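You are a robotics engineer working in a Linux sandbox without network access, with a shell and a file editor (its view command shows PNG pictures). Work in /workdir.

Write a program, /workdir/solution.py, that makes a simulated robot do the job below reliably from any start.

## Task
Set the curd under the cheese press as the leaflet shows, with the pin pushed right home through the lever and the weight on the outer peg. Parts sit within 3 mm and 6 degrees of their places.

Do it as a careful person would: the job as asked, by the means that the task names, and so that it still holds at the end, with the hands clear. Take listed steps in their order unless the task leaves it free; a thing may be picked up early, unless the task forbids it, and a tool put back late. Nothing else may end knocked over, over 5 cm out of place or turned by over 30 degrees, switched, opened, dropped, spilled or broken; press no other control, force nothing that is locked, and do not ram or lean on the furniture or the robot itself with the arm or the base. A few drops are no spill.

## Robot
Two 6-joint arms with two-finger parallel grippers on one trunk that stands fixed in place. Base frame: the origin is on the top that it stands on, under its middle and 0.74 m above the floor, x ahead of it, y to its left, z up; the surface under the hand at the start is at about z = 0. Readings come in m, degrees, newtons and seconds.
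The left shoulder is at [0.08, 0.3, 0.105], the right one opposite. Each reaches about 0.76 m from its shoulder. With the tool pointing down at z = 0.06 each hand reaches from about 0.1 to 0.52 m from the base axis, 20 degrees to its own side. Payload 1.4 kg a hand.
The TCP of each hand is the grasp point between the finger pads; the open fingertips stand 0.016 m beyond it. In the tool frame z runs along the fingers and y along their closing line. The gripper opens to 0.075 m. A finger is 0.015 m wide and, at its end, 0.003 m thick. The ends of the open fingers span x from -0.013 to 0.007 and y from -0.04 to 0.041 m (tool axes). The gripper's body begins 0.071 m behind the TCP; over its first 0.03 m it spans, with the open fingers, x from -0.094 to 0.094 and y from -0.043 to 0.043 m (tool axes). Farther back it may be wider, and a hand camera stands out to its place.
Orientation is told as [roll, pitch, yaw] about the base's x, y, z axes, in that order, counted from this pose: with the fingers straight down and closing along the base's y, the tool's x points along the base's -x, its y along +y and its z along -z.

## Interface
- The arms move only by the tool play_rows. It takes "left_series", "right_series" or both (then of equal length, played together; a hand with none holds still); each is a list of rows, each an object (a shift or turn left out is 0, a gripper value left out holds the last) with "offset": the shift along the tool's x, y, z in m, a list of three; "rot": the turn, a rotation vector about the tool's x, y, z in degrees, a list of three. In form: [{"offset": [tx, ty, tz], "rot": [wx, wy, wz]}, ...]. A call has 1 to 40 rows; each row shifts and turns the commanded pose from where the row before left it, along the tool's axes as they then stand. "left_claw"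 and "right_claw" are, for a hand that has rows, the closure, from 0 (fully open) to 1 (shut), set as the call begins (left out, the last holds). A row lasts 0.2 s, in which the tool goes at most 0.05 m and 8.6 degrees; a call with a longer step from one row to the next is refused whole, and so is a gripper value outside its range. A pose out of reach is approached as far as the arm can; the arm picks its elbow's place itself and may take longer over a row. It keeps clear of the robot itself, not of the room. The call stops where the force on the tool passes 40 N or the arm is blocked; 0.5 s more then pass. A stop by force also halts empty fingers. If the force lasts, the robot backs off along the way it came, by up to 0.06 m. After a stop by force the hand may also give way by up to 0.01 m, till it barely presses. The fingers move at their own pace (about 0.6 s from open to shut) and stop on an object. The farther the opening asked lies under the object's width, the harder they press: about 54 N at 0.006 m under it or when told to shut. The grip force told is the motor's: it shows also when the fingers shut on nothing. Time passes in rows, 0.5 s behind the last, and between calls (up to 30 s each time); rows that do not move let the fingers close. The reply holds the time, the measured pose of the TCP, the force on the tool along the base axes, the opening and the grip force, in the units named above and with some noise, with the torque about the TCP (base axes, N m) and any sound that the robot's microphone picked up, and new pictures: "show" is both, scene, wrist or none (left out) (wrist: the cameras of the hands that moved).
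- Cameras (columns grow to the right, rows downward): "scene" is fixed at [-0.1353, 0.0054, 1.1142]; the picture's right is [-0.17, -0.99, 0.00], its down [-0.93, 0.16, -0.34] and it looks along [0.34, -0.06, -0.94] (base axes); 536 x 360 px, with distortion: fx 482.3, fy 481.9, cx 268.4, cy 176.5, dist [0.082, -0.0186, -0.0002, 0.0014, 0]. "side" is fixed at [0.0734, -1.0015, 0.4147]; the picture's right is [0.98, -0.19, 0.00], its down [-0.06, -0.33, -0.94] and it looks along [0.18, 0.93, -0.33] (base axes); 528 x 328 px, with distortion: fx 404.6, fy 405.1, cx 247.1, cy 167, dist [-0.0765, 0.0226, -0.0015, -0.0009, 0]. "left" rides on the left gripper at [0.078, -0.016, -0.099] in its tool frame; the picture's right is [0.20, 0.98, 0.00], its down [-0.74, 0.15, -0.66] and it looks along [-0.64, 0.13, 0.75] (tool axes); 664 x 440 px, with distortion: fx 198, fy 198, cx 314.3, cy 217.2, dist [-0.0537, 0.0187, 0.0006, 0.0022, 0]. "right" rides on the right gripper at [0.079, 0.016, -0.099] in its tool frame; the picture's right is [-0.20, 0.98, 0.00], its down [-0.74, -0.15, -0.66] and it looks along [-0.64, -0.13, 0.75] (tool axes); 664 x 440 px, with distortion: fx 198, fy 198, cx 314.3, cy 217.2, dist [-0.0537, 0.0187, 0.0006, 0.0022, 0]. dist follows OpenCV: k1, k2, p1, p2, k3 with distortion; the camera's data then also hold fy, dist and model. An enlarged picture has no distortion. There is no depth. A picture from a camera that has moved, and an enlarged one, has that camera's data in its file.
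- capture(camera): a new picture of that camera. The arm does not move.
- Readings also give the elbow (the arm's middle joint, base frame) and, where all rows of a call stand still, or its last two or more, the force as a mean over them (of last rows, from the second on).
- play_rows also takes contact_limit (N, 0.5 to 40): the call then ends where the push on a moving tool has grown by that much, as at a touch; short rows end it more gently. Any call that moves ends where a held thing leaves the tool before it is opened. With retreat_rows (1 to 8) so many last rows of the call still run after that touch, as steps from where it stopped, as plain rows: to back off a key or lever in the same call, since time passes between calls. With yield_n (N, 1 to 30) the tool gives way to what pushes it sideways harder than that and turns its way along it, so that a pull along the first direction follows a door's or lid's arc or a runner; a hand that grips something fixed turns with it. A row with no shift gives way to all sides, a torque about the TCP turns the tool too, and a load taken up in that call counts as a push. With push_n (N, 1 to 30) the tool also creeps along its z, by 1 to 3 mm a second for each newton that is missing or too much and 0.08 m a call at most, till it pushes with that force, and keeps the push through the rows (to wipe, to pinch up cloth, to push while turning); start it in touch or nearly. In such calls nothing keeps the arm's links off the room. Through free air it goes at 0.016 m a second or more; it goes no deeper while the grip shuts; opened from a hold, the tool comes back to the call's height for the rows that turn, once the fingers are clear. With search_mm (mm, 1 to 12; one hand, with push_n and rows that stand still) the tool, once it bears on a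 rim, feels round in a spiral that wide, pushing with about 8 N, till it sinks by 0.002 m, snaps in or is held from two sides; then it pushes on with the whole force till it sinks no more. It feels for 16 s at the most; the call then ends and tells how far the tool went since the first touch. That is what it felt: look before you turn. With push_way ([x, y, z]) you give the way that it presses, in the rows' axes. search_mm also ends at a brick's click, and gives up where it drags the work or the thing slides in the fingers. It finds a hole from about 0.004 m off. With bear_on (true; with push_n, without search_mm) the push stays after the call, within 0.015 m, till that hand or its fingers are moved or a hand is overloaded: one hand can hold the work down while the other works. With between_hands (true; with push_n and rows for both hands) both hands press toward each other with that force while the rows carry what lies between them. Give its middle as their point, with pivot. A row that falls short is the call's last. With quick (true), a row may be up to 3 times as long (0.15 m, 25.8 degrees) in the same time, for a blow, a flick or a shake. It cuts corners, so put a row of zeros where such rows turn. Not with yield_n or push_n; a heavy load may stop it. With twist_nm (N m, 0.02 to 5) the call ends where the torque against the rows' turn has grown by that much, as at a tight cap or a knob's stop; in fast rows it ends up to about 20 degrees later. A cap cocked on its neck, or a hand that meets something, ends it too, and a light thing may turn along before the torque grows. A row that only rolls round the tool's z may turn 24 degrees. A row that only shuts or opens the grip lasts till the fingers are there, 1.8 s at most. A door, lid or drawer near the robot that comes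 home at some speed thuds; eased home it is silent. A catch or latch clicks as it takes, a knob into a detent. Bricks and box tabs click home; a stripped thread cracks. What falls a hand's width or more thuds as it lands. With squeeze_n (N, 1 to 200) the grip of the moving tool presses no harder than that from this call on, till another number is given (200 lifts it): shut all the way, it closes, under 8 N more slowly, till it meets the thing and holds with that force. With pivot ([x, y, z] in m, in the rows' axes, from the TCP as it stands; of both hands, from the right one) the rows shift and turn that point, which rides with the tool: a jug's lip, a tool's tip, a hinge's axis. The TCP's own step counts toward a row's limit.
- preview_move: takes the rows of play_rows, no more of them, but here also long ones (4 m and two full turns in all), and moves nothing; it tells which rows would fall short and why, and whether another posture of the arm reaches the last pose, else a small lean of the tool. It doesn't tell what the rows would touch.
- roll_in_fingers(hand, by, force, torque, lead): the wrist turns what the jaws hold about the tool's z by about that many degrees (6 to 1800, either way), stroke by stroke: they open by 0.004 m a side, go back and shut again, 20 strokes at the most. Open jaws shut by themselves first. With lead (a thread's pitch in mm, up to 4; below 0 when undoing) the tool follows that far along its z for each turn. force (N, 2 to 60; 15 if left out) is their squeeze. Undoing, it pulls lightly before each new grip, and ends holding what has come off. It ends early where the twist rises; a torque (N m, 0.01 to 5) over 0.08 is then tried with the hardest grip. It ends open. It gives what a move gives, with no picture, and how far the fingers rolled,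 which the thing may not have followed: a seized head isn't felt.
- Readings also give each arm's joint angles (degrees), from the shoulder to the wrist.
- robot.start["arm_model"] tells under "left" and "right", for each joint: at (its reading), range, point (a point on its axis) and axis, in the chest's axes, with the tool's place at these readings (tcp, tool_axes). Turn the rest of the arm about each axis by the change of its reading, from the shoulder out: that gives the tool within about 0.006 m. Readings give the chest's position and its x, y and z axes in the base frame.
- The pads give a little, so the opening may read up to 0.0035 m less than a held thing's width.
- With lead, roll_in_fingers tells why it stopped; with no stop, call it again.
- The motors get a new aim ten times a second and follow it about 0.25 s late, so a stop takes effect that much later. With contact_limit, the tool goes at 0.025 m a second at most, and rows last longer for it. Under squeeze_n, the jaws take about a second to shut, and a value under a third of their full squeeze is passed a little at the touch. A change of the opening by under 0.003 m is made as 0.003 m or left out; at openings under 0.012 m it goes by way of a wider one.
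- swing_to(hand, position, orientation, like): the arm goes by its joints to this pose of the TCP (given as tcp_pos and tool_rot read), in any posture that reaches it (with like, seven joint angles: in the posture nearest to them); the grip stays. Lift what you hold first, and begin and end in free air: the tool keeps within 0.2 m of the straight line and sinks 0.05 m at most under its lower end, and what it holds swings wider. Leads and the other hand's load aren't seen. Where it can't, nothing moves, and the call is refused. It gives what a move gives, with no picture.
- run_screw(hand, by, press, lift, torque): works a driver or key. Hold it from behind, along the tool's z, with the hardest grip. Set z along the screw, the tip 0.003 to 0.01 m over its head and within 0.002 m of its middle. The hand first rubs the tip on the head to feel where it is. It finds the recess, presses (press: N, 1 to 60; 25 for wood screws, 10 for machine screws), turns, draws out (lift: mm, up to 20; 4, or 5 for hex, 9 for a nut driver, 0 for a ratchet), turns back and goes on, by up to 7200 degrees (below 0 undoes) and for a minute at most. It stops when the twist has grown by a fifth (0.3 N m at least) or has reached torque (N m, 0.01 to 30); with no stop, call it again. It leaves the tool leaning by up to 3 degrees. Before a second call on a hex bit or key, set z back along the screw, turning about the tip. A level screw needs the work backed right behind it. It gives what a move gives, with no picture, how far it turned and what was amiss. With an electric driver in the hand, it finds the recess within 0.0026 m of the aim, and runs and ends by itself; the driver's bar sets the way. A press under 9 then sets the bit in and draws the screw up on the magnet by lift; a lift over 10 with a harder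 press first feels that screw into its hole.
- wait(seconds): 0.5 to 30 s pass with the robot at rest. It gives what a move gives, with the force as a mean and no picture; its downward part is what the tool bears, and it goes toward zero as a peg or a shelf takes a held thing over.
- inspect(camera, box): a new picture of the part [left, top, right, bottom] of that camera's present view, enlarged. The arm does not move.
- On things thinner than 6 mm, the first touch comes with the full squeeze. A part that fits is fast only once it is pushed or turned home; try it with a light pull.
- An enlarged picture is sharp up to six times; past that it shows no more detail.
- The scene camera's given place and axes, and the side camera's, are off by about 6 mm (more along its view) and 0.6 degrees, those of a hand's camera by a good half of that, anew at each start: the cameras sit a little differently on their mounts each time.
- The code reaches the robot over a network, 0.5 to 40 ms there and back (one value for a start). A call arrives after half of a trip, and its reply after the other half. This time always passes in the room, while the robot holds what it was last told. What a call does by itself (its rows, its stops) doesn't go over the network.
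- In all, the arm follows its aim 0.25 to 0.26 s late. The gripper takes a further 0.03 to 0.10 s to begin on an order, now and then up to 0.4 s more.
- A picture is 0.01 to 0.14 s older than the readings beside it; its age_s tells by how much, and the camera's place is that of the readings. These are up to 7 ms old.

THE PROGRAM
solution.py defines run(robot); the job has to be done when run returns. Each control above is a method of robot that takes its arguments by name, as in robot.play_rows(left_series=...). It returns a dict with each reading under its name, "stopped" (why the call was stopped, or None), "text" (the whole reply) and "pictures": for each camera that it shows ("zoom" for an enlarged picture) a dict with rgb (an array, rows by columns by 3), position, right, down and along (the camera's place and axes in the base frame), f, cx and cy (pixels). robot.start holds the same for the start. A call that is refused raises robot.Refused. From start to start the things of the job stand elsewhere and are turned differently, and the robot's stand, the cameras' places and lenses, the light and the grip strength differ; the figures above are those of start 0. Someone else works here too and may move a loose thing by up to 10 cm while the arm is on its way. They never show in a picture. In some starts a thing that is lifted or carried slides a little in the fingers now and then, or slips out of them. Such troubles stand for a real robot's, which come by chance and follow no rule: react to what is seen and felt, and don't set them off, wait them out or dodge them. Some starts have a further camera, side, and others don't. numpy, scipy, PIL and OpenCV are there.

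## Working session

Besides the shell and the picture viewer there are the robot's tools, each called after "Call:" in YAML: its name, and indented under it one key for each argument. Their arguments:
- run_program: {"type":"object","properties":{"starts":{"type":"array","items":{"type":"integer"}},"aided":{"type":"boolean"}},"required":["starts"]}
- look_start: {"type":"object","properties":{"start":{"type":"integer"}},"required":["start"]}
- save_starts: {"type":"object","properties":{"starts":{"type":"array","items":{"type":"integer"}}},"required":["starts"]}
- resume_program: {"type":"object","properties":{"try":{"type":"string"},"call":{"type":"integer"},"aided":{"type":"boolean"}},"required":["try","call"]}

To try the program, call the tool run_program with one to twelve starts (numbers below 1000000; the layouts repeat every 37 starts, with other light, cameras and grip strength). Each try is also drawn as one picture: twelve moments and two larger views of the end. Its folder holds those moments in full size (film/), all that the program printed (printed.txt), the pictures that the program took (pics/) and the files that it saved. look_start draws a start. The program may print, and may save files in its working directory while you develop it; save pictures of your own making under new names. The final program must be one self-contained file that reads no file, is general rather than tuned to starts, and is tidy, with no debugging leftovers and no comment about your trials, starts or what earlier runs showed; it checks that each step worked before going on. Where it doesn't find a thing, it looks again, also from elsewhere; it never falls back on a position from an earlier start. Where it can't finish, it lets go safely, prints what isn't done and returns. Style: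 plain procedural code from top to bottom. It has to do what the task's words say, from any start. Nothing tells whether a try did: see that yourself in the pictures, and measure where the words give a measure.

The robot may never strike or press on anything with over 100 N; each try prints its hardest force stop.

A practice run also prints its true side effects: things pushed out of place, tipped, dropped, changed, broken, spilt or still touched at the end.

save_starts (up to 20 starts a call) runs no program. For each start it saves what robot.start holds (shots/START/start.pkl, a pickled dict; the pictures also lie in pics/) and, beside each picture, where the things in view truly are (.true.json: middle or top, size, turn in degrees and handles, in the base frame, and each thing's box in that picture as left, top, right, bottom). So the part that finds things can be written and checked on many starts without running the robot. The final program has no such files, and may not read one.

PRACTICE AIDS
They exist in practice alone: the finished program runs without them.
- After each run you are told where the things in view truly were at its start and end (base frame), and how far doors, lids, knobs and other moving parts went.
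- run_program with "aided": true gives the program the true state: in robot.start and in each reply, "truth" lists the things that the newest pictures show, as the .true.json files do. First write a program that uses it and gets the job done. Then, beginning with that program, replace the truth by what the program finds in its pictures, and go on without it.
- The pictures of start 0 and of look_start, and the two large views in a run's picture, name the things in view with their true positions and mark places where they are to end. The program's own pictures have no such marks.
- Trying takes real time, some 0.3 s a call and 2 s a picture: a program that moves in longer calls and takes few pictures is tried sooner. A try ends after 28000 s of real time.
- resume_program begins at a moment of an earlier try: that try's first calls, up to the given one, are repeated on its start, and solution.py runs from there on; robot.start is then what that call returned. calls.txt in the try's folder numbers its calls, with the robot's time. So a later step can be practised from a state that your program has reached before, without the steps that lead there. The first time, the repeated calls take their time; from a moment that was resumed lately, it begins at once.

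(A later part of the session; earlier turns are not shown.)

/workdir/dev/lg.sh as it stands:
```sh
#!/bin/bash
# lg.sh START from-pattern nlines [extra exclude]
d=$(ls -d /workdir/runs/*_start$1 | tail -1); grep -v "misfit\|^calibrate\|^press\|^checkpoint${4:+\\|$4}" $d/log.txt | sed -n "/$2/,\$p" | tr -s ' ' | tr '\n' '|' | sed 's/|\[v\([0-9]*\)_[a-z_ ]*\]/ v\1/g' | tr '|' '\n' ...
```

```bash
cd /workdir; cat src/e_motion.py src/i_plan.py
```

```text
# ---------------------------------------------------------------- moving

JOINT_REACH = np.array([0.35, 0.45, 0.4, 0.27, 0.2, 0.15])
JOINT_SIGNS = {hand: np.array([sign, 1, 1, 1, sign, sign]) for hand, sign in zip(HANDS, (-1, 1))}
READY = np.radians([0, -20, 90, 60, 0, 0])
# The way from ready to leaning back out of the scene camera's view; its rows straddle the base axis.
LEANING_BACK = np.linspace(READY, np.radians([0, -65, 52, 70, 0, 0]), 13)


def note_readings(cell, reply):
    for hand, arm in cell["arms"].items():
        if hand + "_tcp_pos" in reply:
            arm.update(read=read_tool(reply, hand), gap=reply[hand + "_finger_gap"], force=np.array(reply[hand + "_contact_force"]))
            rough = np.radians(np.delete(reply[hand + "_joint angles"], 2) - (0, 0, 0, 0, 90, 0)) * JOINT_SIGNS[hand]
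            exact = solve_joints(hand, arm["read"])
            arm["q"] = exact if abs(exact - rough).max() < DEG else rough


def rows_through(arm, tools):
    tools = np.concatenate([[arm["read"]], tools])
    return [dict(offset=step[:3].tolist(), rot=np.degrees(step[3:]).tolist()) for step in untwist(inverse(tools[:-1]) @ tools[1:])]


def play(cell, arm, tools, **options):
    """Take the tool through poses, given as the arm reads them. Tells why it stopped, if it did."""
    rows = rows_through(arm, tools)
    for batch in batches(len(rows), 40):
        reply = cell["robot"].play_rows(**{arm["hand"] + "_series": rows[batch]}, **options)
        note_readings(cell, reply)
        if reply["stopped"]:
            return reply["stopped"]
    return None


def robot_agrees(cell, arm, tool):
    """Ask the robot whether it would take the tool to this pose, or would keep it off its own body."""
    q = np.linspace(arm["q"], posture_for(arm, tool), 21)[1:]
    text = cell["robot"].preview_move(**{arm["hand"] + "_series": rows_through(arm, link_frames(arm["hand"], q)[-1])})["text"]
    return "no clear posture" not in text or f"{len(q)} (" not in text


def play_joints(cell, arm, corners, pace=0.04, **options):
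    """Go along straight lines in joint space, at most the pace in a row, easing in and out."""
    corners = np.vstack([arm["q"], corners])
    fine = np.vstack([np.linspace(a, b, 40)[1:] for a, b in zip(corners, corners[1:])])
    fine = np.vstack([arm["q"], fine])
    tools = link_frames(arm["hand"], fine)[-1]
    steps = untwist(inverse(tools[:-1]) @ tools[1:])
    effort = np.maximum(np.linalg.norm(steps[:, :3], axis=1) / pace, np.linalg.norm(steps[:, 3:], axis=1) / min(7.5 * DEG, 4 * pace))
    effort = np.r_[0, np.cumsum(effort + 1e-9)]
    beats = np.arange(int(effort[-1]) + 3)
    speeds = np.minimum(np.minimum(beats + 1, beats[::-1] + 1) / 3, 1)
    marks = np.cumsum(speeds) / speeds.sum() * effort[-1]
    rows = np.stack([np.interp(marks, effort, joint) for joint in fine.T], -1)
    return play(cell, arm, link_frames(arm["hand"], rows)[-1], **options)


def expect_free(cell, stopped):
    if stopped:
        cell["upset"] = True
        raise Trouble(stopped)


def lean_over(cell, arm, postures):
    """Go on from the nearest of these postures to the last. Tells if the arm got there."""
    for _ in range(5):
        nearest = abs(postures - arm["q"])[:, 1:4].sum(1).argmin()
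        if nearest == len(postures) - 1:
            return True
        play(cell, arm, link_frames(arm["hand"], postures[nearest:])[-1])
    return False


def joint_distance(a, b):
    return np.linalg.norm((a - b) * JOINT_REACH, axis=-1)


def lift_toward_ready(q, share):
    return q + share * (READY - q) * (0, 1, 1, 1, 1, 0)


def shortest_free_way(nodes, free):
    """The corners of the shortest free way from the first posture to the second, through any of the others, or None."""
    lengths, checked = joint_distance(nodes[:, None], nodes) + 0.02, set()
    for _ in range(400):
        before = dijkstra(lengths, indices=1, return_predecessors=True)[1]
        if before[0] < 0:
            break
        route = [0]
        while route[-1] != 1:
            route.append(before[route[-1]])
        for a, b in zip(route, route[1:]):
            if (a, b) not in checked and not free(np.linspace(nodes[a], nodes[b], 2 + int(lengths[a, b] / 0.012))).all():
                lengths[a, b] = lengths[b, a] = 0
                break
            checked.add((a, b))
        else:
            return nodes[route[1:]]
    return None


def find_path(cell, arm, goal):
    """Corners of a short way through joint space that keeps clear of everything."""
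    solids, ends = obstacles(cell, arm), np.array([arm["q"], goal])
    margin = 18 * MM if arm["calibrated"] else 45 * MM
    at_ends = clearance(arm, ends, solids)

    def free(q):
        need = np.minimum(at_ends - 3 * MM + recovery * joint_distance(q[:, None], ends), margin).min(1)
        return (clearance(arm, q, solids) > need) & (joint_room(arm, q) > min(2 * DEG, joint_room(arm, ends).min() - DEG))

    between = [ends[0] + share * (ends[1] - ends[0]) for share in (0, 0.25, 0.5, 0.75, 1)]
    raised = [joints_for(arm, shift(rise * Z) @ true_frames(arm, q)[-1]) for q in between for rise in (0.03, 0.06, 0.1, 0.15)]
    folded = np.array([lift_toward_ready(q, share) for q in between for share in (0.15, 0.3, 0.5, 0.75, 1)])
    for recovery, scatter in ((0.2, 20 * DEG), (0.1, 30 * DEG), (0.04, 12 * DEG), (0.04, 40 * DEG)):
        nodes = np.vstack([raised, folded, np.repeat(folded, 4, 0) + cell["dice"].normal(0, scatter, (4 * len(folded), 6))])
        nodes = nodes[joint_room(arm, nodes) > 3 * DEG]
        corners = shortest_free_way(np.vstack([ends, nodes[free(nodes)]]), free)
        if corners is not None:
            return corners
    raise Trouble(f"the {arm['hand']} arm has no free way")


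def stand_up(cell, arm):
    if arm["q"][1] < -35 * DEG and joint_room(arm, arm["q"]) < -0.2:
        lean_over(cell, arm, LEANING_BACK[::-1])


def travel(cell, arm, goal):
    """Go through free air to a posture."""
    stand_up(cell, arm)
    for _ in range(3):
        expect_free(cell, play_joints(cell, arm, find_path(cell, arm, goal), 0.025 if arm["held"] else 0.04))
        if joint_distance(arm["q"], goal) < 0.03:
            return
    raise Trouble(f"the {arm['hand']} arm does not get where it should")


def parked(arm):
    return joint_distance(arm["q"], LEANING_BACK[-1]) < 0.05


def park(cell, arm):
    for _ in range(0 if parked(arm) else 3):
        travel(cell, arm, READY)
        if lean_over(cell, arm, LEANING_BACK):
            return


def make_way(cell, arm):
    for other in cell["arms"].values():
        if other is not arm:
            park(cell, other)


def glide(cell, arm, tool, pace=0.012, **options):
    """Move the tool along a straight line, as far as the arm reaches. Tells why it stopped, if it did."""
    start = tool_pose(arm)
    gap = gap_between(start, tool)
    count = int(max(np.linalg.norm(gap[:3]) / pace, np.linalg.norm(gap[3:]) / (4 * DEG))) + 1
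    tools = nudged(start, np.linspace(0, 1, count + 1)[1:, None] * gap)
    tools = tools[np.logical_and.accumulate(joint_room(arm, joints_for(arm, tools)) > -7 * DEG)]
    return play(cell, arm, link_frames(arm["hand"], posture_for(arm, tools))[-1], **options) if len(tools) else None


def miss(frame, goal):
    """How far a pose is from its goal, counting a degree as a millimetre."""
    angle = np.arccos((((frame[..., :3, :3] * goal[..., :3, :3]).sum((-1, -2)) - 1) / 2).clip(-1, 1))
    return np.hypot(np.linalg.norm(frame[..., :3, 3] - goal[..., :3, 3], axis=-1), angle * MM / DEG)


def settle(cell, arm, tool, tolerance):
    """Bring the tool to a pose through free air, correcting for what the soft joints leave over."""
    attainable = true_frames(arm, posture_for(arm, tool))[-1]
    if not miss(attainable, tool) < 10 * MM:
        raise Trouble(f"the {arm['hand']} arm does not reach there")
    tool = attainable
    for _ in range(5):
        if miss(tool_pose(arm), tool) < tolerance:
            break
        expect_free(cell, glide(cell, arm, tool))
    say("settle", np.round(gap_between(tool_pose(arm), tool) * UNITS, 2), _)  #dbg
    if miss(tool_pose(arm), tool) > 5 * MM:
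        raise Trouble(f"the {arm['hand']} arm does not get where it should")


def feel_to(cell, arm, tool, limit, pace=0.004):
    """Move in a straight line until the pose is reached or something is in the way. Gives the distance left."""
    left = np.inf
    for _ in range(3):
        stopped = glide(cell, arm, tool, pace, contact_limit=limit)
        before, left = left, np.linalg.norm(gap_between(tool_pose(arm), tool)[:3])
        say("feel", np.round(gap_between(tool_pose(arm), tool) * UNITS, 1), arm["force"], stopped and stopped[:90])  #dbg
        if left < 2 * MM or left > before - 1.5 * MM:
            break
    return left


def set_fingers(cell, arm, gap, squeeze=30):
    if gap == 0 or abs(gap - arm["gap"]) > 3 * MM:
        closure = {arm["hand"] + "_claw": float(np.clip(1 - gap / OPEN, 0, 1))}
        play(cell, arm, np.array([arm["read"]] * (2 if gap else 4)), squeeze_n=squeeze, **closure)


def withdraw(cell, arm):
    glide(cell, arm, tool_pose(arm) @ shift(-0.045 * Z), 0.008)


# ---------------------------------------------------------------- the parts, and how to hold them

def hold(merit, width, point, depth, ways=np.eye(4)):
    """Grips (tool poses in a part's frame) that close on a point of it, so far up the fingers, with any lean. In mm."""
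    pad = np.array([1.25 - depth / 2, 0, 16 - depth]) * MM
    grips = (shift(np.array(point) * MM) @ ways).reshape(-1, 1, 4, 4) @ turn(1, np.arange(0, 360, 10) * DEG) @ shift(-pad)
    return [(grip, width * MM, merit) for grip in grips.reshape(-1, 4, 4)]


def part(host, seat, entry, squeeze, mass, *holds):
    """A part goes into its seat on the host over the last stretch (entry, in mm) of its way there."""
    return dict(host=host, seat=seat, entry=entry * MM, squeeze=squeeze, mass=mass, holds=[np.array(c) for c in zip(*sum(holds, []))])


BY_ENDS = turn(0, 90 * DEG)
EITHER_WAY = turn(2, np.radians([0, 180]))
PARTS = {
    "dish": part("press", shift(20 * MM * Z), 6, 30, 0.1, hold(0, 3.5, (0, 48.7, 15), 7), hold(0, 3.5, (0, -48.7, 15), 7)),
    "mould": part("dish", shift(3.7 * MM * Z), 19, 25, 0.1, hold(0, 60, (0, 0, 52), 12), hold(-0.15, 60, (0, 0, 59), 7),
                  hold(-1, 3.5, (0, 28.5, 61), 8), hold(-1, 3.5, (0, -28.5, 61), 8)),
    "curd": part("mould", np.eye(4), 70, 4, 0.1, hold(0, 50.4, (0, 0, 41), 6), hold(-2, 48, (0, 0, 24), 4, BY_ENDS)),
    "follower": part("mould", shift(48 * MM * Z), 22, 30, 0.03, hold(0, 24, (0, 0, 29), 7), hold(-0.1, 24, (0, 0, 31), 4),
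                     hold(-1.5, 52, (0, 0, 7), 4)),
    "rod": part("follower", shift(22 * MM * Z), 14, 30, 0.08, hold(0, 24, (0, 0, 41), 8), hold(-0.1, 24, (0, 0, 41), 5),
                hold(-0.7, 18, (0, 0, 24), 5), hold(-2, 44, (0, 0, 22), 5, BY_ENDS)),
    "lever": part("press", shift(HINGE), 30, 50, 0.1, *[hold(-abs(x - 105) / 100, 14, (x, 0, 0), 7, EITHER_WAY) for x in (60, 80, 100, 120)],
                  *[hold(-0.5, 22, (x, 0, 0), 5, BY_ENDS @ EITHER_WAY) for x in (45, 65, 120, 132)]),
    "pin": part("press", shift(HINGE - 20.7 * MM * Y) @ turn(0, -np.pi / 2), 47, 60, 0.03, hold(0, 20, (0, 0, -12), 7),
                hold(-0.1, 20, (0, 0, -12), 4), hold(-0.7, 8, (0, 0, 12), 4), hold(-2, 67, (0, 0, 13.6), 6, BY_ENDS)),
    "weight": part("lever", shift((PEGS[1], 0, 14 * MM)), 16, 60, 0.5, hold(0, 45, (0, 0, 26), 14), hold(-0.2, 45, (0, 0, 30), 9),
                   hold(-2, 45, (0, 0, 22.5), 12, BY_ENDS)),
}
SPINS = {name: turn(2, np.arange(0, 1 if name == "lever" else 360, 15) * DEG) for name in PARTS}
# Tool poses, in the pin's frame, at which the shut fingertips meet the back of its head.
PUSHES = shift(-20 * MM * Z) @ turn(1, span(60, 15) * DEG) @ shift(np.array([-1, 0, -16]) * MM)
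HOVER = 12 * MM
# The lever goes in level or, where the hand cannot rise so high, with this share of its way made by rocking on the rod.
ROCKS = np.array([0, 0.4, 0.75])
ROD_TOP = shift((0.102, 0, -0.011))


def opening(width):
    return np.where(width < 10 * MM, 14.5 * MM, np.minimum(OPEN, width + 13 * MM))


def holding(arm):
    return 0.6 * arm["width"] < arm["gap"] < arm["width"] + 3.5 * MM


def swung(angle):
    """The tool turned about its closing line through the pads."""
    return PADS @ turn(1, angle) @ inverse(PADS)


def held_grips(arm, swings=(0,)):
    return inverse(arm["grip"]) @ swung(swings), np.full(len(swings), arm["width"])


def seat_of(cell, name):
    return cell["things"][PARTS[name]["host"]] @ PARTS[name]["seat"]


def way_out(name, seat):
    """The direction in which a part leaves its seat."""
    return -seat[:3, 2] if name == "pin" else seat[:3, 2]


def backed_out(name, seat, stretch):
    """The poses that a part may have so far out of its seat."""
    if name == "lever":
        return seat @ shift(stretch * np.outer(1 - ROCKS, Z)) @ ROD_TOP @ turn(1, stretch * ROCKS / 0.087) @ inverse(ROD_TOP)
    return shift(stretch * way_out(name, seat)) @ seat @ SPINS[name]


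def seat_error(name, seat, frame):
    """How far a part stands out of its seat, how far it is beside it, and its tilt."""
    local = inverse(seat) @ frame
    tilt = np.linalg.norm(untwist(local)[3:]) if name == "lever" else np.arccos(min(local[2, 2], 1))
    return (frame[:3, 3] - seat[:3, 3]) @ way_out(name, seat), np.linalg.norm(local[:2, 3]), tilt


def rate_routes(cell, arm, name, routes, able, gaps):
    """How comfortable it is for the arm to pass through each route of tool poses (grips x spins); -inf if it cannot."""
    scores = np.full(able.shape, -np.inf)
    q = joints_for(arm, routes[able])
    room = joint_room(arm, q).min(-1)
    reached = room > -5 * DEG
    able[able] = reached
    if able.any():
        q, room, tools = q[reached], room[reached], routes[able][:, 0]
        other = cell["arms"][HANDS[arm["hand"] == "left"]]
        solids = TRUNK + cell["walls"] + arm_solids(dict(other, q=LEANING_BACK[-1])) + thing_solids(cell, [name])
        frames = true_frames(arm, q.reshape(-1, 6))
        pairs = finger_pair(np.repeat(gaps[able.nonzero()[0]], q.shape[1]))
        own = np.minimum(own_clearance(frames, pairs), own_clearance(frames, PALM_BALLS)) + 8 * MM
        rest = np.min([link_clearance(frames, solids), ball_clearance(frames[-1], PALM_BALLS, solids), own], axis=0)
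        fingers, rest = [values.reshape(len(q), -1).min(1) for values in (ball_clearance(frames[-1], pairs, solids, 0.01), rest)]
        ease = np.minimum(room / (15 * DEG), 1) + np.minimum(fingers / (5 * MM), 1) + np.minimum(rest / 0.025, 1)
        strain = abs(q[:, 0, 4:] * (0.15, 0.08)).sum(1) + 0.3 * abs(np.arccos(-tools[:, 2, 2].clip(-1, 1)) - 20 * DEG)
        strain += 3 * (np.linalg.norm(tools[:, :3, 3] - SHOULDER[arm["hand"]], axis=1) - 0.42).clip(0)
        for shunned, reach, cost in arm["shunned"]:
            strain += np.where(miss(tools, shunned) < reach, cost, 0)
        tight = (room < 4 * DEG) | (fingers < 0.8 * MM) | (rest < 7 * MM)
        scores[able] = np.where((fingers > -1.5 * MM) & (rest > 2 * MM), ease - strain - 2 * tight + 25 * room.clip(None, 0), -np.inf)
    return scores


def on_table_ratings(cell, arm, name, frame, grips, widths):
    """Ratings for taking a part from this pose or setting it down there, and the routes from there outward."""
    tools = frame @ SPINS[name] @ grips[:, None]
    routes = np.stack([tools, shift(0.04 * Z) @ tools, tools @ shift(-0.02 * Z), tools @ shift(-0.06 * Z)], 2)
    slant = abs(tools[..., 2, 1])
    return rate_routes(cell, arm, name, routes, (tools[..., 2, 2] < -0.2) & (slant < 0.55), opening(widths)) - 1.5 * slant, routes


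def held_back(name, grips):
    """How far above its seat the curd is let go, as the fingers do not fit into the mould."""
    if name != "curd":
        return np.zeros(len(grips))
    return PARTS[name]["entry"] + 4 * MM - carry(grips, FINGER_BALLS[:, :3])[..., 2].min(1)


def seat_ratings(cell, arm, name, grips, widths):
    """Ratings for putting a part into its seat, and the routes from there outward."""
    seat, entry, short = seat_of(cell, name), PARTS[name]["entry"], held_back(name, grips)
    rocks, retreat = (ROCKS, 0.02) if name == "lever" else (np.zeros(1), 0.045)
    lowest = shift(short[:, None, None] * Z) @ backed_out(name, seat, 3 * MM * (name == "pin")) @ grips[:, None]
    hover = backed_out(name, seat, entry + HOVER) @ grips[:, None]
    routes = np.stack([lowest, lowest @ shift(-retreat / 2 * Z), lowest @ shift(-retreat * Z), shift(0.022 * np.outer(1 - rocks, Z)) @ hover, hover], 2)
    able = (lowest[..., 2, 2] < 0.3) & (short < 0.75 * entry)[:, None]
    ratings = rate_routes(cell, arm, name, routes, able, opening(widths)) - 0.8 * rocks
    if name == "pin":  # seen end on, the camera cannot tell how it points
        ratings -= 6 * (abs(unit(carry(grips, [MOUNT[arm["hand"]][:3, 3]]))[..., 2]) - 0.75).clip(0)
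    return ratings, routes


def usable_holds(name):
    """The grips in which only the fingers' pads meet the part, with their widths and merits."""
    grips, widths, merits = PARTS[name]["holds"]
    solids, lifted = placed(BODIES[name]["solids"], shift(Z)), shift(Z) @ grips
    free = np.min([ball_clearance(lifted @ shift(-back * Z), balls, solids)
                   for back in (0, 0.02) for balls in (PALM_BALLS, finger_pair(opening(widths)))], axis=0) > 1.5 * MM
    near_lens = 0.06 - ball_clearance(lifted, PALM_BALLS[-2:] * (1, 1, 1, 0), solids)
    return grips[free], widths[free], (merits - 25 * near_lens)[free]


def best_agreed(cell, arm, ratings, routes):
    """The index of the best-rated route to which the robot agrees, or None. It becomes the arm's aim."""
    ratings = ratings.copy()
    stand_up(cell, arm)
    for _ in range(40):
        best = np.unravel_index(ratings.argmax(), ratings.shape)
        if ratings[best] == -np.inf:
            break
        arm["aim"] = routes[best][0]
        if robot_agrees(cell, arm, routes[best][0]) and robot_agrees(cell, arm, routes[best][-1]):
            say("plan", arm["hand"], round(ratings[best], 2), best[0], np.degrees(joints_for(arm, arm["aim"])).round(), "vetoes", _)  #dbg
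            return best
        arm["shunned"].append((arm["aim"], 16 * MM, np.inf))
        ratings[miss(routes[:, :, 0], arm["aim"]) < 16 * MM] = -np.inf
    return None


def plan_take(cell, arm, name, spot, nearby):
    """The best route for taking a part in order to put it into its seat, or down at a spot, and the part's width there."""
    grips, widths, merits = usable_holds(name)
    taking, routes = on_table_ratings(cell, arm, name, cell["things"][name], grips, widths)
    putting, _ = seat_ratings(cell, arm, name, grips, widths) if spot is None else on_table_ratings(cell, arm, name, spot, grips, widths)
    ratings = taking + (putting.max(1) + merits)[:, None]
    if nearby:
        ratings -= np.minimum(30 * miss(routes[:, :, 0], arm["aim"]), 0.7) + 0.3 * (widths != arm["width"])[:, None]
    best = best_agreed(cell, arm, ratings, routes)
    if best is None:
        raise Trouble(f"the {name} cannot be taken as planned")
    return routes[best], widths[best[0]]


def free_spots(cell, name, lies, near):
    """Poses on the table in which a part would lie well clear of everything, roughly in order of their distance from a point."""
    places = cell["dice"].uniform((0.1, -0.45, 0), (0.5, 0.45, 0), (900, 3))
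    places = places[np.argsort(np.linalg.norm(places - near, axis=1) + cell["dice"].uniform(0, 0.25, len(places)))]
    frames = shift(places) @ np.array(lies)[cell["dice"].integers(len(lies), size=len(places))]
    skin = carry(frames, BODIES[name]["skin"][::3])
    solids = TRUNK + BASES + cell["walls"] + thing_solids(cell, [name])
    return frames[np.min([distance_to(solid, skin).min(1) for solid in solids], axis=0) > 0.025]


def steady_lies(name):
    return USUAL_LIES[name] if name == "pin" else lying(name, spins=ANY_WAY if name == "lever" else [0])


def side_lies(name, frame):
    """Lies on its side, for a part that is not the right way up."""
    return lying(name, turn(1, (83 if name == "rod" else 90) * DEG), spins=ANY_WAY) if frame[2, 2] < 0.7 and name != "lever" else []


def choose_move(cell, name, later):
    """The arm that is to take a part, and a spot to set it down at if it is better taken from there to its seat.

    Later is the cell as it will be at the part's turn.
    """
    grips, widths, merits = usable_holds(name)
    arms, frame = ready_arms(cell), cell["things"][name]

    def taking(state, at):
        return np.array([on_table_ratings(state, arm, name, at, grips, widths)[0].max(1) for arm in arms])

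    seating = np.array([seat_ratings(later, arm, name, grips, widths)[0].max(1) for arm in arms]) + merits
    now = taking(cell, frame)
    direct = ((now if later is cell else taking(later, frame)) + seating).max(1)
    best = direct.max() + 1.5 + cell["relays"], arms[(direct - [0.3 * parked(arm) for arm in arms]).argmax()], None
    between = 0.22 * X + np.mean([SHOULDER[arms[ratings.max(1).argmax()]["hand"]] for ratings in (now, seating)], axis=0) * (1, 1, 0)
    for lies, count, cost in ((steady_lies(name), 90, 0), (side_lies(name, frame), 40, 2)):
        if lies and best[0] < 5 - cost and now.max() > -np.inf:
            for tried, spot in enumerate(free_spots(later, name, lies, between)[:count]):
                there = taking(later, spot)
                first, second = (now + there + merits).max(1), (there + seating).max()
                rating = min(first.max() + 0.5, max(second, -5 - 10 * np.linalg.norm(spot[:3, 3] - between))) - cost
                if rating > best[0]:
                    best = rating, arms[first.argmax()], spot
                if best[0] > 5.5 - 0.04 * tried:
                    break
    say("choose", name, direct.round(2), round(best[0], 2), best[1]["hand"], None if best[2] is None else np.round(untwist(best[2]) * UNITS))  #dbg
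    return (None, None) if best[0] == -np.inf else best[1:]
```

```bash
cd /workdir; for s in 0 17 19 13 10; do echo "--- $s"; dev/lg.sh $s "===== lever" 70 "settle" | tail -45; done
```

```text
--- 0
closed lever 0.0136 [-0.6 1.1 -0.2 0.1 0.3 0.1] v079
grip lever 0.92 0.92 [-0.3 0.2 0.2 0.3 -0.2 -0.1] 0.0136
plan right 1.63 0 [ 56. 15. 79. 79. -6. -35.] vetoes 0 v080
grip lever 0.91 0.91 [-0. 0.1 -0.3 -0.1 -0.1 -0. ] 0.0136 v081 v082
grip lever 0.91 0.91 [-0. 0. -0.1 -0.1 -0.1 0. ] 0.0136
feel [ 0.2 0.1 -0.6 -0.5 -0.2 -0.1] [-0.6 -1.3 -0.6] None v083
grip lever 0.9 0.9 [-0. -0. -0. 0. -0. -0.] 0.0136
inside lever [1.7 3.9 0.5]
feel [-0.1 -0.1 0.4 -0.1 -0.1 -0.4] [-2.9 -5.2 -5. ] None
feel [ 0.3 0. -0.7 0.2 -0. 0.1] [-2.4 -4.7 -3.2] None v084
grip lever 0.88 0.88 [-0.1 0. -0.1 -0. -0.1 -0. ] 0.0136
inside lever [0.7 0.3 0.1] v085
placed lever [0.74 0.72 0.98] [-0.3 1.4 -1.4 -0.3 -0.3 -1.6] v086
seated lever [-1.4 1.4 1.7]
===== pin
choose pin [1.39 5.46] 6.96 right None
plan right 5.46 65 [ 23. 31. 96. 50. -20. 102.] vetoes 0
look pin 0.86 [-0.8 -2.7 -0.6 0.9 0.2 0. ] [396.2 -26.9 9.6] v087
plan right 5.24 65 [ 22. 31. 96. 49. -21. 102.] vetoes 0
look pin 0.88 [-1. 1.2 -0. 0. 0. 0.1] [395.1 -25.7 9.6] v088
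plan right 5.29 65 [ 22. 30. 97. 49. -21. 102.] vetoes 0
feel [ 0.6 0.3 -1.9 -0. 0.2 -0.3] [ 0.4 -0.2 2. ] None
closed pin 0.0186 [ 0.7 0.1 -1.6 0.1 0.1 -0.1] v089
grip pin 0.83 0.83 [ 0. -0.1 -0.2 0.2 0.3 -0.6] 0.0186
plan right 2.79 0 [ 80. 6. 97. 59. 16. -101.] vetoes 0 v090
grip pin 0.83 0.83 [ 0. 0.2 0. -0. -0.2 0.1] 0.0186 v091 v092
grip pin 0.8 0.8 [ 0. 0. -0. -0. -0. 0.] 0.0186
feel [ 0.2 0.3 1.2 -0.3 -0.2 0.3] [-1.2 4.7 2.5] None v093 v094
grip pin 0.73 0.79 [ 0.2 0.1 -0.2 -0. 0.3 0. ] 0.0186
inside pin [0. 1. 0.4]
feel [ 1.9 0.5 0.8 0. -0.6 0.2] [-1.6 -3.8 -3.6] None
feel [ 1.1 0.1 0.7 0.3 -0.4 -0.1] [-1.4 -4.3 -2.9] None v095 v096
grip pin 0.59 0.54 [-0.1 0.1 -0.1 0. -0. -0.1] 0.0185
inside pin [1.1 0.6 0.2]
plan right 2.59 0 [ 85. 6. 101. 55. 28. -96.] vetoes 0 v097
push [-1.4 -3.8 11.4 0.3 -4.8 -2. ] [-12.4 1.2 1.7] None v098
placed pin [0.58 0.96 0.97] [ 0.6 1.4 -0.4 1.6 -0.4 0. ] v099
seated pin [0.4 1.5 1.6]
===== weight
choose weight [-inf 5.66] 7.16 right None
plan right 5.66 15 [ -3. -20. 146. 31. 19. 36.] vetoes 0
look weight 0.94 [-1. -2.1 -0.4 -0.3 0.2 -0. ] [ 284. -351.3 21.9] v100
plan right 5.59 15 [ -4. -20. 146. 31. 19. 36.] vetoes 0
look weight 0.92 [-0.1 0. -0.2 -0.3 0.2 0. ] [ 284. -351.1 21.7] v101
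plan right 5.65 15 [ -4. -20. 146. 31. 19. 36.] vetoes 0
--- 17
plan right 4.36 134 [ 19. 41. 73. 66. -7. 107.] vetoes 0
look lever 0.77 [ 0.1 -0.6 0.2 0. -0.5 -0.2] [ 473.9 -106.8 28.8] v078
plan right 4.5 134 [ 19. 40. 74. 65. -7. 108.] vetoes 0
feel [-0.7 0.4 -3.9 -0.1 0.4 0.1] [ 0.3 -0.2 1.7] None
feel [ 0.4 0.3 0.7 -0.1 0.4 0.1] [0.8 0.4 1.6] None
closed lever 0.0134 [-0.3 -0.2 1.3 0. -0. 0.1] v079 v080
grip lever 0.68 0.7 [ 0.3 0.4 3.3 0.3 -0.7 -0.1] 0.0134
plan right 4.69 2 [ 73. 22. 104. 65. 1. -8.] vetoes 0 v081 v082
grip lever 0.65 0.63 [ 0.8 0.1 -0.3 -0.2 1. 0.1] 0.0134
feel [-0.2 1.7 -1.4 0.4 -0.3 0.1] [-0.4 0.5 2.5] None
feel [ 1.2 2.4 0.2 0.4 -0. -0.1] [2.7 3.2 1.4] None
===== lever
choose pin [-inf 5.07] 8.57 right None
choose weight [4.9 5.73] 9.23 right None
choose lever [1.75 4.34] 7.84 right None
look lever 0.77 [ 1.2 -0.7 1.2 -0.4 0.1 -0.8] [141.5 -38.4 20.8] v083
plan right 4.78 131 [ 71. -6. 134. 34. -3. -9.] vetoes 0
look lever 0.76 [-0.3 -2. 0.9 0.3 0.1 0.5] [142.1 -40.6 21.3] v084
plan right 4.78 131 [ 70. -7. 135. 34. -4. -9.] vetoes 0
look lever 0.78 [-0.6 0.2 -0.2 0.1 0.1 0.1] [141.7 -40.5 21. ] v085
plan right 4.77 131 [ 70. -7. 135. 34. -4. -9.] vetoes 0
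feel [-0.1 0.2 0.8 0. -0.2 -0.3] [ 0.4 -0.8 2.9] None
closed lever 0.0134 [-0.3 0.2 1.6 0.2 -0.2 -0.3] v086 v087
grip lever 0.7 0.69 [-1.3 0.3 0.5 0.1 -1.4 -0.7] 0.0134
plan right 2.2 0 [ 47. 18. 76. 74. -13. -42.] vetoes 0 v088
grip lever 0.78 0.78 [-0.1 0. -0. -0.1 -0.1 -0. ] 0.0134 v089 v090 v091
grip lever 0.74 0.72 [ 0. -0. 0. -0. -0. 0.] 0.0134
feel [-0.3 -1. -1.2 -1. -0. -0.1] [-5. -3.7 -5.4] None v092 v093
grip lever 0.73 0.73 [-0. 0. -0.1 -0. 0. -0.1] 0.0134
inside lever [3.7 2.8 1. ]
feel [-0.7 -0.3 -0.7 -0.1 0. -0.5] [-2.6 -5.1 -3.1] None
feel [-0. -0.5 -1.2 -0.4 0.2 -0.1] [-4.3 -6.5 -2.8] None v094
grip lever 0.76 0.76 [ 0. 0.1 0.1 -0.1 -0.1 -0.1] 0.0134
inside lever [2.3 1. 0.7] v095
placed lever [0.67 0.66 0.97] [-0.9 2. -2. -0.2 -0.6 -1. ] v096
seated lever [-2. 2.2 1.2]
===== pin
choose pin [-inf 5.07] 6.57 right None
plan right 5.07 44 [-27. 9. 119. 46. 6. 32.] vetoes 0
look pin 0.84 [ 1.2 0.5 -0. -0.2 -0.1 0.1] [ 331.5 -448.2 9.8] v097
plan right 5.02 44 [-26. 9. 119. 46. 6. 32.] vetoes 0
look pin 0.89 [-0.2 -0. -0.1 0. 0. -0. ] [ 331.3 -448.2 9.7] v098
plan right 5.03 44 [-26. 9. 119. 46. 6. 32.] vetoes 0
feel [ 1.5 -0.7 -1.5 -0.1 -0.3 -0. ] [0.2 0.7 2.3] None
feel [ 0.2 -0.4 0.9 -0.1 -0.4 -0.1] [-4.6 2.9 -0.9] None
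--- 19
seated lever [-0.7 0.8 1.4]
===== pin
choose pin [-1.82 5.18] 6.68 right None
plan right 5.18 65 [ 9. 37. 85. 54. -24. 94.] vetoes 0
look pin 0.66 [ 0.8 -0.9 7.2 -2. -0.4 5.4] [465.1 -98. 16.6] v083
plan right 4.86 29 [ 10. 39. 79. 59. -22. 89.] vetoes 0
look pin 0.66 [-1.7 -0.2 -8.1 0.6 0.1 -0.7] [463.5 -98.2 8.7] v084
plan right 4.73 64 [ 13. 37. 80. 59. -12. 93.] vetoes 0
look pin 0.71 [-0.1 0.4 -0.4 1. 0.2 -0.2] [463.5 -97.8 8.5] v085
plan right 4.89 64 [ 13. 37. 80. 59. -13. 93.] vetoes 0
look pin 0.69 [-0. 0.3 -0.9 1. 0.2 -0.5] [463.5 -97.5 7.9] v086
plan right 4.65 64 [ 13. 37. 81. 58. -14. 93.] vetoes 0
feel [-1.5 -0.3 -1.7 -0.2 0.4 0.1] [ 0.6 -0.6 1.8] None
feel [ 0.5 0.3 0.7 -0.1 0. 0.1] [-1.8 -1.3 0.3] None
closed pin 0.0186 [ 0.4 0.5 0.8 -0.2 0.1 0.1] v087
grip pin 0.97 0.97 [-0.2 0.3 -0.7 0. 0. -0.2] 0.0186
plan right 2.5 0 [ 71. 16. 86. 42. -3. -104.] vetoes 0 v088
grip pin 0.91 0.91 [-0. 0.1 0.1 -0. -0.1 0.1] 0.0186 v089 v090
grip pin 0.89 0.89 [-0.1 -0. 0.1 -0. -0.1 0. ] 0.0186
feel [ 1.2 1. -0.3 -0.2 -0.5 0. ] [-2.2 -6. -2.9] None v091
grip pin 0.78 0.78 [-0.2 -0. 0.2 -0. 0.1 0.1] 0.0186
inside pin [1.4 0.8 0.5]
feel [ 0.9 -0.2 0.2 0.4 -0.4 0.3] [-3.1 -5.8 -4.8] None v092 v093
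grip pin 0.58 0.55 [ 0.2 0.1 -0.4 0. -0.8 -0. ] 0.0186
inside pin [1. 0.3 1. ]
plan right 2.36 0 [ 80. 27. 72. 57. 24. -98.] vetoes 0 v094
push [-0.7 -3.1 10. 0.2 -4.7 -2.2] [-10.5 -6. -2.8] None v095
placed pin [0.67 0.96 0.93] [-0.4 0.1 -0.2 1.6 -0.7 -0. ] v096
seated pin [0.2 0.4 1.8]
===== weight
choose weight [5.54 5.75] 7.25 right None
plan right 5.75 15 [ 22. -27. 149. 36. -27. -47.] vetoes 0
look weight 0.93 [-1.9 0.1 0.2 -0. 0.1 0. ] [ 232.1 -182.6 22.6] v097
plan right 5.7 15 [ 22. -28. 149. 36. -27. -46.] vetoes 0
look weight 0.87 [ 0.3 -0.7 -0.1 -0.1 0.2 0. ] [ 232.5 -183.2 22.5] v098
plan right 5.73 15 [ 22. -28. 149. 36. -27. -47.] vetoes 0
feel [ 2.7 1.2 0.6 0.3 0.1 -0.3] [-0.3 -1.3 2.1] None
feel [0.2 0.6 0.8 0.1 0. 0.1] [-3. -0.5 -1.2] None
closed weight 0.0442 [-0. 0.3 0.6 -0. -0.2 0.1] v099
grip weight 0.97 0.97 [-0.5 0.4 -0.3 -0.2 0.1 0.1] 0.0442
plan right 2.94 0 [47. -6. 96. 55. -1. 5.] vetoes 0 v100
grip weight 0.97 0.97 [ 0. 0. -0. -0. 0.1 0. ] 0.0442 v101
host lever 0.59 [ 0.1 -0.1 -0.1 0.1 -0. 0.3] v102 v103
grip weight 0.98 0.98 [ 0. 0. 0. -0. 0. 0.] 0.0442
feel [ 1.9 1.8 -6.9 0.5 0.2 -0. ] [-2.5 -1.3 -7.5] stopped in row 5 (right hand): the force on the tool changed by as much as was asked; the 
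--- 13
plan right 4.63 131 [ 3. 32. 83. 64. -19. -85.] vetoes 0
feel [-1.1 -0.4 -3.4 -0.2 0.4 -0.3] [-0.2 -0.6 2.3] None
feel [ 1.2 -1. 1.6 -0.1 -0.2 0.2] [2.3 0. 1.6] None
closed lever 0.0134 [ 1.3 -0.8 2.4 -0.1 -0.4 0.1] v077
grip lever 0.79 0.79 [-0. 0.8 0.2 0.1 -1.1 -0. ] 0.0134
plan right 2.27 0 [ 47. 17. 77. 73. -14. -41.] vetoes 0 v078
grip lever 0.77 0.77 [-0.2 -0. -0. -0.1 -0.1 0.1] 0.0134 v079 v080
grip lever 0.76 0.76 [ 0. 0. 0. -0. 0. -0.] 0.0134
feel [ 0.6 -0.9 -1.4 -0.6 -0.2 0. ] [-3.3 -3.6 -4.3] None v081 v082
grip lever 0.75 0.74 [-0. 0. -0.1 -0. -0. -0.1] 0.0134
inside lever [3.1 3. 0.6]
feel [-1.1 -0.2 -0.4 -0.6 0.3 -0.6] [ 1.6 -0.5 0.1] None
feel [-0.3 -0.2 -0.4 -0.3 -0.1 -0.2] [-2.1 -2.5 0.6] None v083
grip lever 0.76 0.76 [-0. 0. 0. -0.1 -0.2 -0.1] 0.0134
inside lever [1.6 0.6 0.7] v084
placed lever [0.74 0.71 0.98] [-1.2 3.4 -2.6 -0.1 -0.7 -1.3] v085
seated lever [-2.6 3.6 1.5]
===== pin
choose pin [4.26 5.12] 6.62 right None
plan right 5.12 44 [ 71. 25. 96. 50. -2. -10.] vetoes 0
look pin 0.85 [-2.2 0.9 -0.7 0.3 -0.1 -0. ] [181.8 78.1 10.8] v086
plan right 5.05 44 [71. 25. 97. 49. -2. -9.] vetoes 0
look pin 0.91 [ 1.1 -0.2 0.3 0.2 -0. -0.2] [182.9 77.9 11.2] v087
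plan right 5.09 44 [71. 25. 97. 49. -2. -9.] vetoes 0
feel [-0.6 -0.6 -1.4 -0.2 0. 0.1] [ 0.3 -0.6 2.6] None
closed pin 0.0182 [-0.2 -0.6 -0.5 0.2 -0. 0.1] v088
grip pin 0.92 0.92 [-0.1 0.1 0.3 -0.1 0.3 -0.5] 0.0182
plan right 2.28 0 [54. 16. 84. 50. -9. 60.] vetoes 0 v089
grip pin 0.91 0.91 [ 0.2 0. -0.2 0. -0. 0. ] 0.0182 v090 v091
grip pin 0.85 0.85 [ 0.1 -0. -0.1 0. 0.2 0. ] 0.0182
feel [ 0.3 0. -0.7 0.1 0.1 0.3] [-4. -3.9 -3.4] None v092
grip pin 0.83 0.83 [-0. -0. 0. 0. -0.3 0. ] 0.0182
inside pin [0.2 0.7 0.6]
feel [ 1.9 0.1 0.5 -0.2 -0.3 -0.3] [-4.3 -3.2 1.3] None
feel [ 1.5 0. 0.2 0.3 -0.4 -0.3] [-5. -5.1 -2.1] None v093
grip pin 0.9 0.9 [-0. -0.1 -0. 0. -0.2 0. ] 0.0186
inside pin [1.6 0.3 0. ]
plan right 2.55 8 [66. 20. 75. 60. 21. 65.] vetoes 0 v094
push [ 2.1 0.5 1.8 0. -4.3 -1.7] [-10.5 -5.9 0. ] None v095
placed pin [0.7 0.92 0.93] [ 0.2 0. -0.5 1.4 -0.6 -0. ] v096
seated pin [0.5 0.2 1.6]
===== weight
choose weight [5.12 5.74] 7.24 right None
plan right 5.74 15 [ 3. -28. 149. 43. -25. -54.] vetoes 0
look weight 0.95 [-1.9 0.9 -0.5 -0.2 0.2 0. ] [ 234.3 -246.4 22. ] v097
--- 10
===== pin
choose pin [-inf 4.76] 6.26 right None
plan right 4.76 44 [ 37. 25. 98. 50. -5. -19.] vetoes 0
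look pin 0.84 [-0.1 -1.9 -1.3 -0.2 0.1 3.6] [361. -58.1 8.5] v091
plan right 4.46 44 [ 37. 25. 98. 50. -5. -22.] vetoes 0
look pin 0.87 [-1.1 2.2 0.3 0.2 -0.1 0.5] [359.8 -55.9 8.9] v092
plan right 4.51 44 [ 37. 25. 98. 50. -6. -23.] vetoes 0
feel [-2.3 -0.5 -2.9 -0.6 0.4 -0.1] [-0.8 -1.4 2.1] None
feel [-0.3 -0.9 1.3 -0.1 0. -0.3] [-1.1 -1.4 0.6] None
closed pin 0.0186 [ 0.4 -0.7 1.7 -0. -0.1 -0.5] v093
grip pin 0.89 0.89 [ 0. -0. -0.2 0. -0.2 0.2] 0.0186
plan right 1.98 0 [64. 21. 78. 51. -5. 66.] vetoes 0 v094
grip pin 0.88 0.88 [ 0.2 0.1 -0.3 -0.1 0. -0.3] 0.0186 v095 v096
grip pin 0.88 0.88 [ 0.1 -0. -0.1 -0. 0.1 -0. ] 0.0186
feel [-0. 0.3 -1.1 -0.2 0.1 0.1] [-3.2 -4.9 -2.7] None v097
grip pin 0.91 0.91 [-0. 0. 0. -0. -0.2 -0. ] 0.0186
inside pin [-0.1 1.2 0.3]
feel [ 4.6 0.9 -0.6 0.3 -1. -0.4] [-7.7 -7.7 -2.2] None
feel [ 4.1 1.1 -0.6 0.2 -1.1 -0.6] [-1.5 1.7 6.6] None v098
grip pin 0.93 0.93 [ 0.1 0. -0.2 -0. -0.4 -0. ] 0.0189
inside pin [4.3 1.2 0.7]
plan right 2.46 8 [74. 29. 61. 69. 23. 73.] vetoes 0 v099
push [ 3. 0.4 1. -0.1 -4.3 -2.2] [-10.8 -7.4 0.9] None v100
placed pin [0.69 1. 0.95] [ 0.5 0.5 -0.6 1.4 -0.9 0. ] v101
seated pin [0.6 0.6 1.7]
===== weight
choose weight [5.19 5.82] 7.32 right None
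plan right 5.82 15 [ 8. -19. 146. 27. -12. -20.] vetoes 0
look weight 0.93 [ 0.4 -1.4 -0.4 -0.2 0. -0. ] [ 293.5 -248.2 22. ] v102
plan right 5.78 15 [ 8. -19. 146. 27. -12. -20.] vetoes 0
look weight 0.92 [-0.3 0.7 0. -0.3 0.1 0. ] [ 293.3 -247.4 22. ] v103
plan right 5.8 15 [ 8. -19. 146. 26. -12. -20.] vetoes 0
feel [-0.8 -0.5 0.2 0.1 -0.1 -0. ] [-0.1 -0.8 2.9] None
closed weight 0.0447 [-0.9 0.5 0.7 -0. -0.1 0.3] v104
grip weight 0.97 0.97 [ 0.3 -0. -0.4 0.2 0.1 -0.1] 0.0447
plan right 2.93 0 [ 52. -8. 100. 60. 3. 7.] vetoes 0 v105
grip weight 0.97 0.97 [-0. 0. 0.1 -0. 0. 0. ] 0.0447 v106
host lever 0.65 [-0.1 0. -0.1 0. 0. 0.2] v107 v108
grip weight 0.95 0.95 [ 0.1 -0. -0.1 0. 0.1 -0. ] 0.0447
feel [ 0.2 0.2 0.5 0.4 -0.2 -0.2] [ 2.9 2.3 -1. ] None v109
grip weight 0.97 0.97 [-0.1 -0.1 0.1 -0. -0. 0. ] 0.0447
inside weight [-0.6 0.4 0.4]
TEXT 412 play_rows ["right hand out of reach, approached as far as the arm can: row 1 (row 1: the arm can't take that pose from this posture; short by
placed weight [0.81 0.96 0.95] [ 0.7 1.6 -4.6 -0.2 1.8 0. ] v111
seated weight [-4.6 1.8 1.8]
```

```bash
cd /workdir; for d in runs/02[345]_start*; do echo "$d: $(grep -h 'placed lever' $d/log.txt | tr -s ' ' | tail -1 | cut -c14-) | $(grep -h 'host lever' $d/log.txt | tr -s ' '| tail -1| cut -c11-) | $(grep -h 'seated weight' $d/log.txt | tr -s ' '| tail -1| cut -c15-)"; done; ls runs/025_start0 | head -5; ls runs/025_start0 | grep -v "^v[0-9]\|^cp"; cat runs/025_start0/printed.txt | tail
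```

```text
runs/023_start11: [0.72 0.68 0.98] [ 1.2 2. -1.9 0.7 -0.5 -1. ] |  0.64 [-0. 0.6 -0.1 -0. 0.1 0.1] | [-4.1 2.3 1.9]
runs/023_start12: [0.64 0.89 0.98] [-0.2 -0.5 -0.6 -0.5 0.8 0.4] |  0.76 [ 0.5 -0.8 0.2 -0. -0. -0.1] | [-1. 1.2 0.7]
runs/023_start15: [0.67 0.89 0.99] [-0.5 0.6 -2.1 -1. 0.5 -0. ] |  0.65 [ 1.3 1.1 0.8 -0. 0.1 -0.2] | [-0.4 2. 1.5]
runs/023_start18: [0.77 0.78 0.98] [-0.9 1. -2.2 0.5 -1. -1.1] |  0.7 [ 0.8 0.1 0.3 0.2 -0.1 -0.2] | [-5.1 2.7 1.9]
runs/024_start13:  |  | 
runs/024_start14: [0.68 0.66 0.98] [ 0.5 -0.7 0.1 0.2 -0.1 -0.6] |  0.64 [ 0.7 -0.1 -0.3 0. -0. 0.3] | [-4.2 2.8 1.1]
runs/024_start2:  |  | 
runs/024_start3: [0.65 0.65 0.99] [ 2. 0.9 -1. 0.2 -0.6 -1. ] |  0.46 [ 0.9 -0. -0.5 0.1 0. 0.2] | [-4.2 3.1 1.7]
runs/024_start4: [0.74 0.68 0.97] [-1.2 3.6 -3. -0.3 -0.7 -1.2] |  0.65 [-0.8 0. -0.3 0.1 0.1 0.1] | [-4.3 2.2 2.1]
runs/024_start5: [0.63 0.68 0.99] [-0. 2.4 -2.2 -0.1 -0.6 -1.4] |  0.64 [-0. -0. -0.2 -0. 0.1 0.3] | [-4.2 3.4 1.7]
runs/024_start7: [0.62 0.66 0.98] [-1.1 2. -2.2 0.2 -0.6 -1.1] |  0.69 [ 0. -0.2 -0.1 0.1 0. 0.2] | [-4.9 3.2 2.1]
runs/024_start9: [0.69 0.65 0.99] [ 0.8 0.7 -1.4 0.6 -0.6 -0.7] |  0.62 [ 0.3 -0.5 -0. 0.3 0.1 0.1] | [-4.8 1. 2.2]
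runs/025_start0: [0.74 0.72 0.98] [-0.3 1.4 -1.4 -0.3 -0.3 -1.6] |  0.64 [ 0.1 -0.1 -0.1 0.1 0. 0.3] | [-4.3 1.8 1.7]
runs/025_start10: [0.6 0.66 0.98] [-0.1 1.5 -1.9 -0.1 -0.4 -1.1] |  0.65 [-0.1 0. -0.1 0. 0. 0.2] | [-4.6 1.8 1.8]
runs/025_start13: [0.74 0.71 0.98] [-1.2 3.4 -2.6 -0.1 -0.7 -1.3] |  0.68 [-0.4 -0.1 -0.4 -0. 0.1 0.3] | [-4.2 2.1 1.9]
runs/025_start16: [0.72 0.71 0.98] [-0.4 0.9 -2.3 0.4 -0.6 -0.8] |  0.68 [ 0.7 0.2 0.2 0.1 -0. 0.1] | [-4.1 1.2 2.1]
runs/025_start17: [0.67 0.66 0.97] [-0.9 2. -2. -0.2 -0.6 -1. ] |  0.68 [-0.1 0.2 -0.2 0. 0.1 0.1] | [-4.6 1.5 1.8]
runs/025_start19: [0.69 0.7 0.98] [ 0.2 0.7 -0.7 0.4 -0.7 -1.1] |  0.59 [ 0.1 -0.1 -0.1 0.1 -0. 0.3] | [-5.6 1. 1.9]
runs/025_start2: [0.59 0.62 0.98] [ 1.1 -1.5 0.3 0.4 0.1 0.2] |  0.63 [ 0.6 0.4 0.2 0.1 0. -0.1] | [-3.7 2.2 1.1]
runs/025_start38: [0.67 0.71 0.97] [ 0.5 -0.9 -0.2 0.4 -0.1 -0.4] |  0.69 [ 0.7 -0.6 0.2 0.2 -0. -0. ] | [-4.4 1.7 1.4]
runs/025_start42: [0.62 0.73 0.97] [ 0.1 -0.2 -0.7 0.2 -0.2 -0.2] |  0.63 [ 0.5 -0.1 0. 0.2 -0. -0.1] | [-4.2 0.7 1.5]
runs/025_start43: [0.73 0.76 0.95] [ 0.8 -1.2 -0.4 -0.2 -0.1 -0. ] |  0.69 [ 1. -0.6 0.3 0.2 -0.1 -0.2] | [-4. 1.6 1.4]
runs/025_start8: [0.66 0.69 0.96] [ 0.4 -0.9 -0.3 0.1 -0.2 -0.3] |  0.68 [ 0.5 -0.2 0.1 0. -0. 0. ] | [-4.9 2.8 1.4]
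runs/025_start9: [0.65 0.68 0.99] [-0.7 2.6 -2.2 0.1 -0.5 -1.4] |  0.44 [ 0. -0.1 -0.3 -0.1 0. 0.2] | [-4.3 2.7 2. ]
calls.txt
cp058_dish.pkl
cp097_mould.pkl
cp132_curd.pkl
cp176_follower.pkl
calls.txt
film
film.png
log.txt
pics
printed.txt
solution.py
The curd is under the press.
```

```bash
cd /workdir; dev/lg.sh 0 "===== weight" 70 ; ls runs/025_start0/cp*
```

```text
===== weight
choose weight [-inf 5.66] 7.16 right None
plan right 5.66 15 [ -3. -20. 146. 31. 19. 36.] vetoes 0
look weight 0.94 [-1. -2.1 -0.4 -0.3 0.2 -0. ] [ 284. -351.3 21.9] v100
plan right 5.59 15 [ -4. -20. 146. 31. 19. 36.] vetoes 0
settle [ 0.85 0.29 0.59 -0.11 -0.17 0.33] 1
look weight 0.92 [-0.1 0. -0.2 -0.3 0.2 0. ] [ 284. -351.1 21.7] v101
plan right 5.65 15 [ -4. -20. 146. 31. 19. 36.] vetoes 0
settle [-0.27 0.14 0.18 0.09 -0.22 0.03] 1
feel [-0.4 1.4 -1.1 0.4 0.1 0.3] [-0.4 1.4 1.6] None
closed weight 0.0447 [-0.2 1. -0.3 0.2 0.1 -0.1] v102
grip weight 0.97 0.97 [ 0.1 0.2 -0.1 0.3 -0.1 -0.2] 0.0447
plan right 2.82 0 [ 36. -24. 111. 64. -4. -7.] vetoes 0 v103
grip weight 0.96 0.96 [ 0. 0. -0. 0. 0.1 -0. ] 0.0447 v104
host lever 0.64 [ 0.1 -0.1 -0.1 0.1 0. 0.3] v105 v106
grip weight 0.96 0.96 [ 0. 0. 0. -0. 0.1 0. ] 0.0447
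settle [ 0.16 -0.54 -0.09 0.07 -0.07 0.02] 4
feel [ 0.6 0.9 0. 0.3 -0.3 0.1] [ 2.1 1.5 -1.7] None v107
grip weight 0.96 0.96 [-0.1 -0.1 0.1 0. -0.1 -0. ] 0.0447
inside weight [-0.1 1.1 0.4]
TEXT 402 play_rows ["right hand out of reach, approached as far as the arm can: row 1 (row 1: the arm can't take that pose from this posture; short by
placed weight [0.91 0.98 0.98] [ 1.6 0.8 -4.3 -0.2 1.7 0. ] v109
seated weight [-4.3 1.8 1.7]
END ['dish', 'mould', 'curd', 'follower', 'rod', 'lever', 'pin', 'weight']
runs/025_start0/cp058_dish.pkl
runs/025_start0/cp097_mould.pkl
runs/025_start0/cp132_curd.pkl
runs/025_start0/cp176_follower.pkl
runs/025_start0/cp212_rod.pkl
runs/025_start0/cp247_pin.pkl
runs/025_start0/cp274_lever.pkl
runs/025_start0/cp318_pin.pkl
runs/025_start0/cp369_weight.pkl
```

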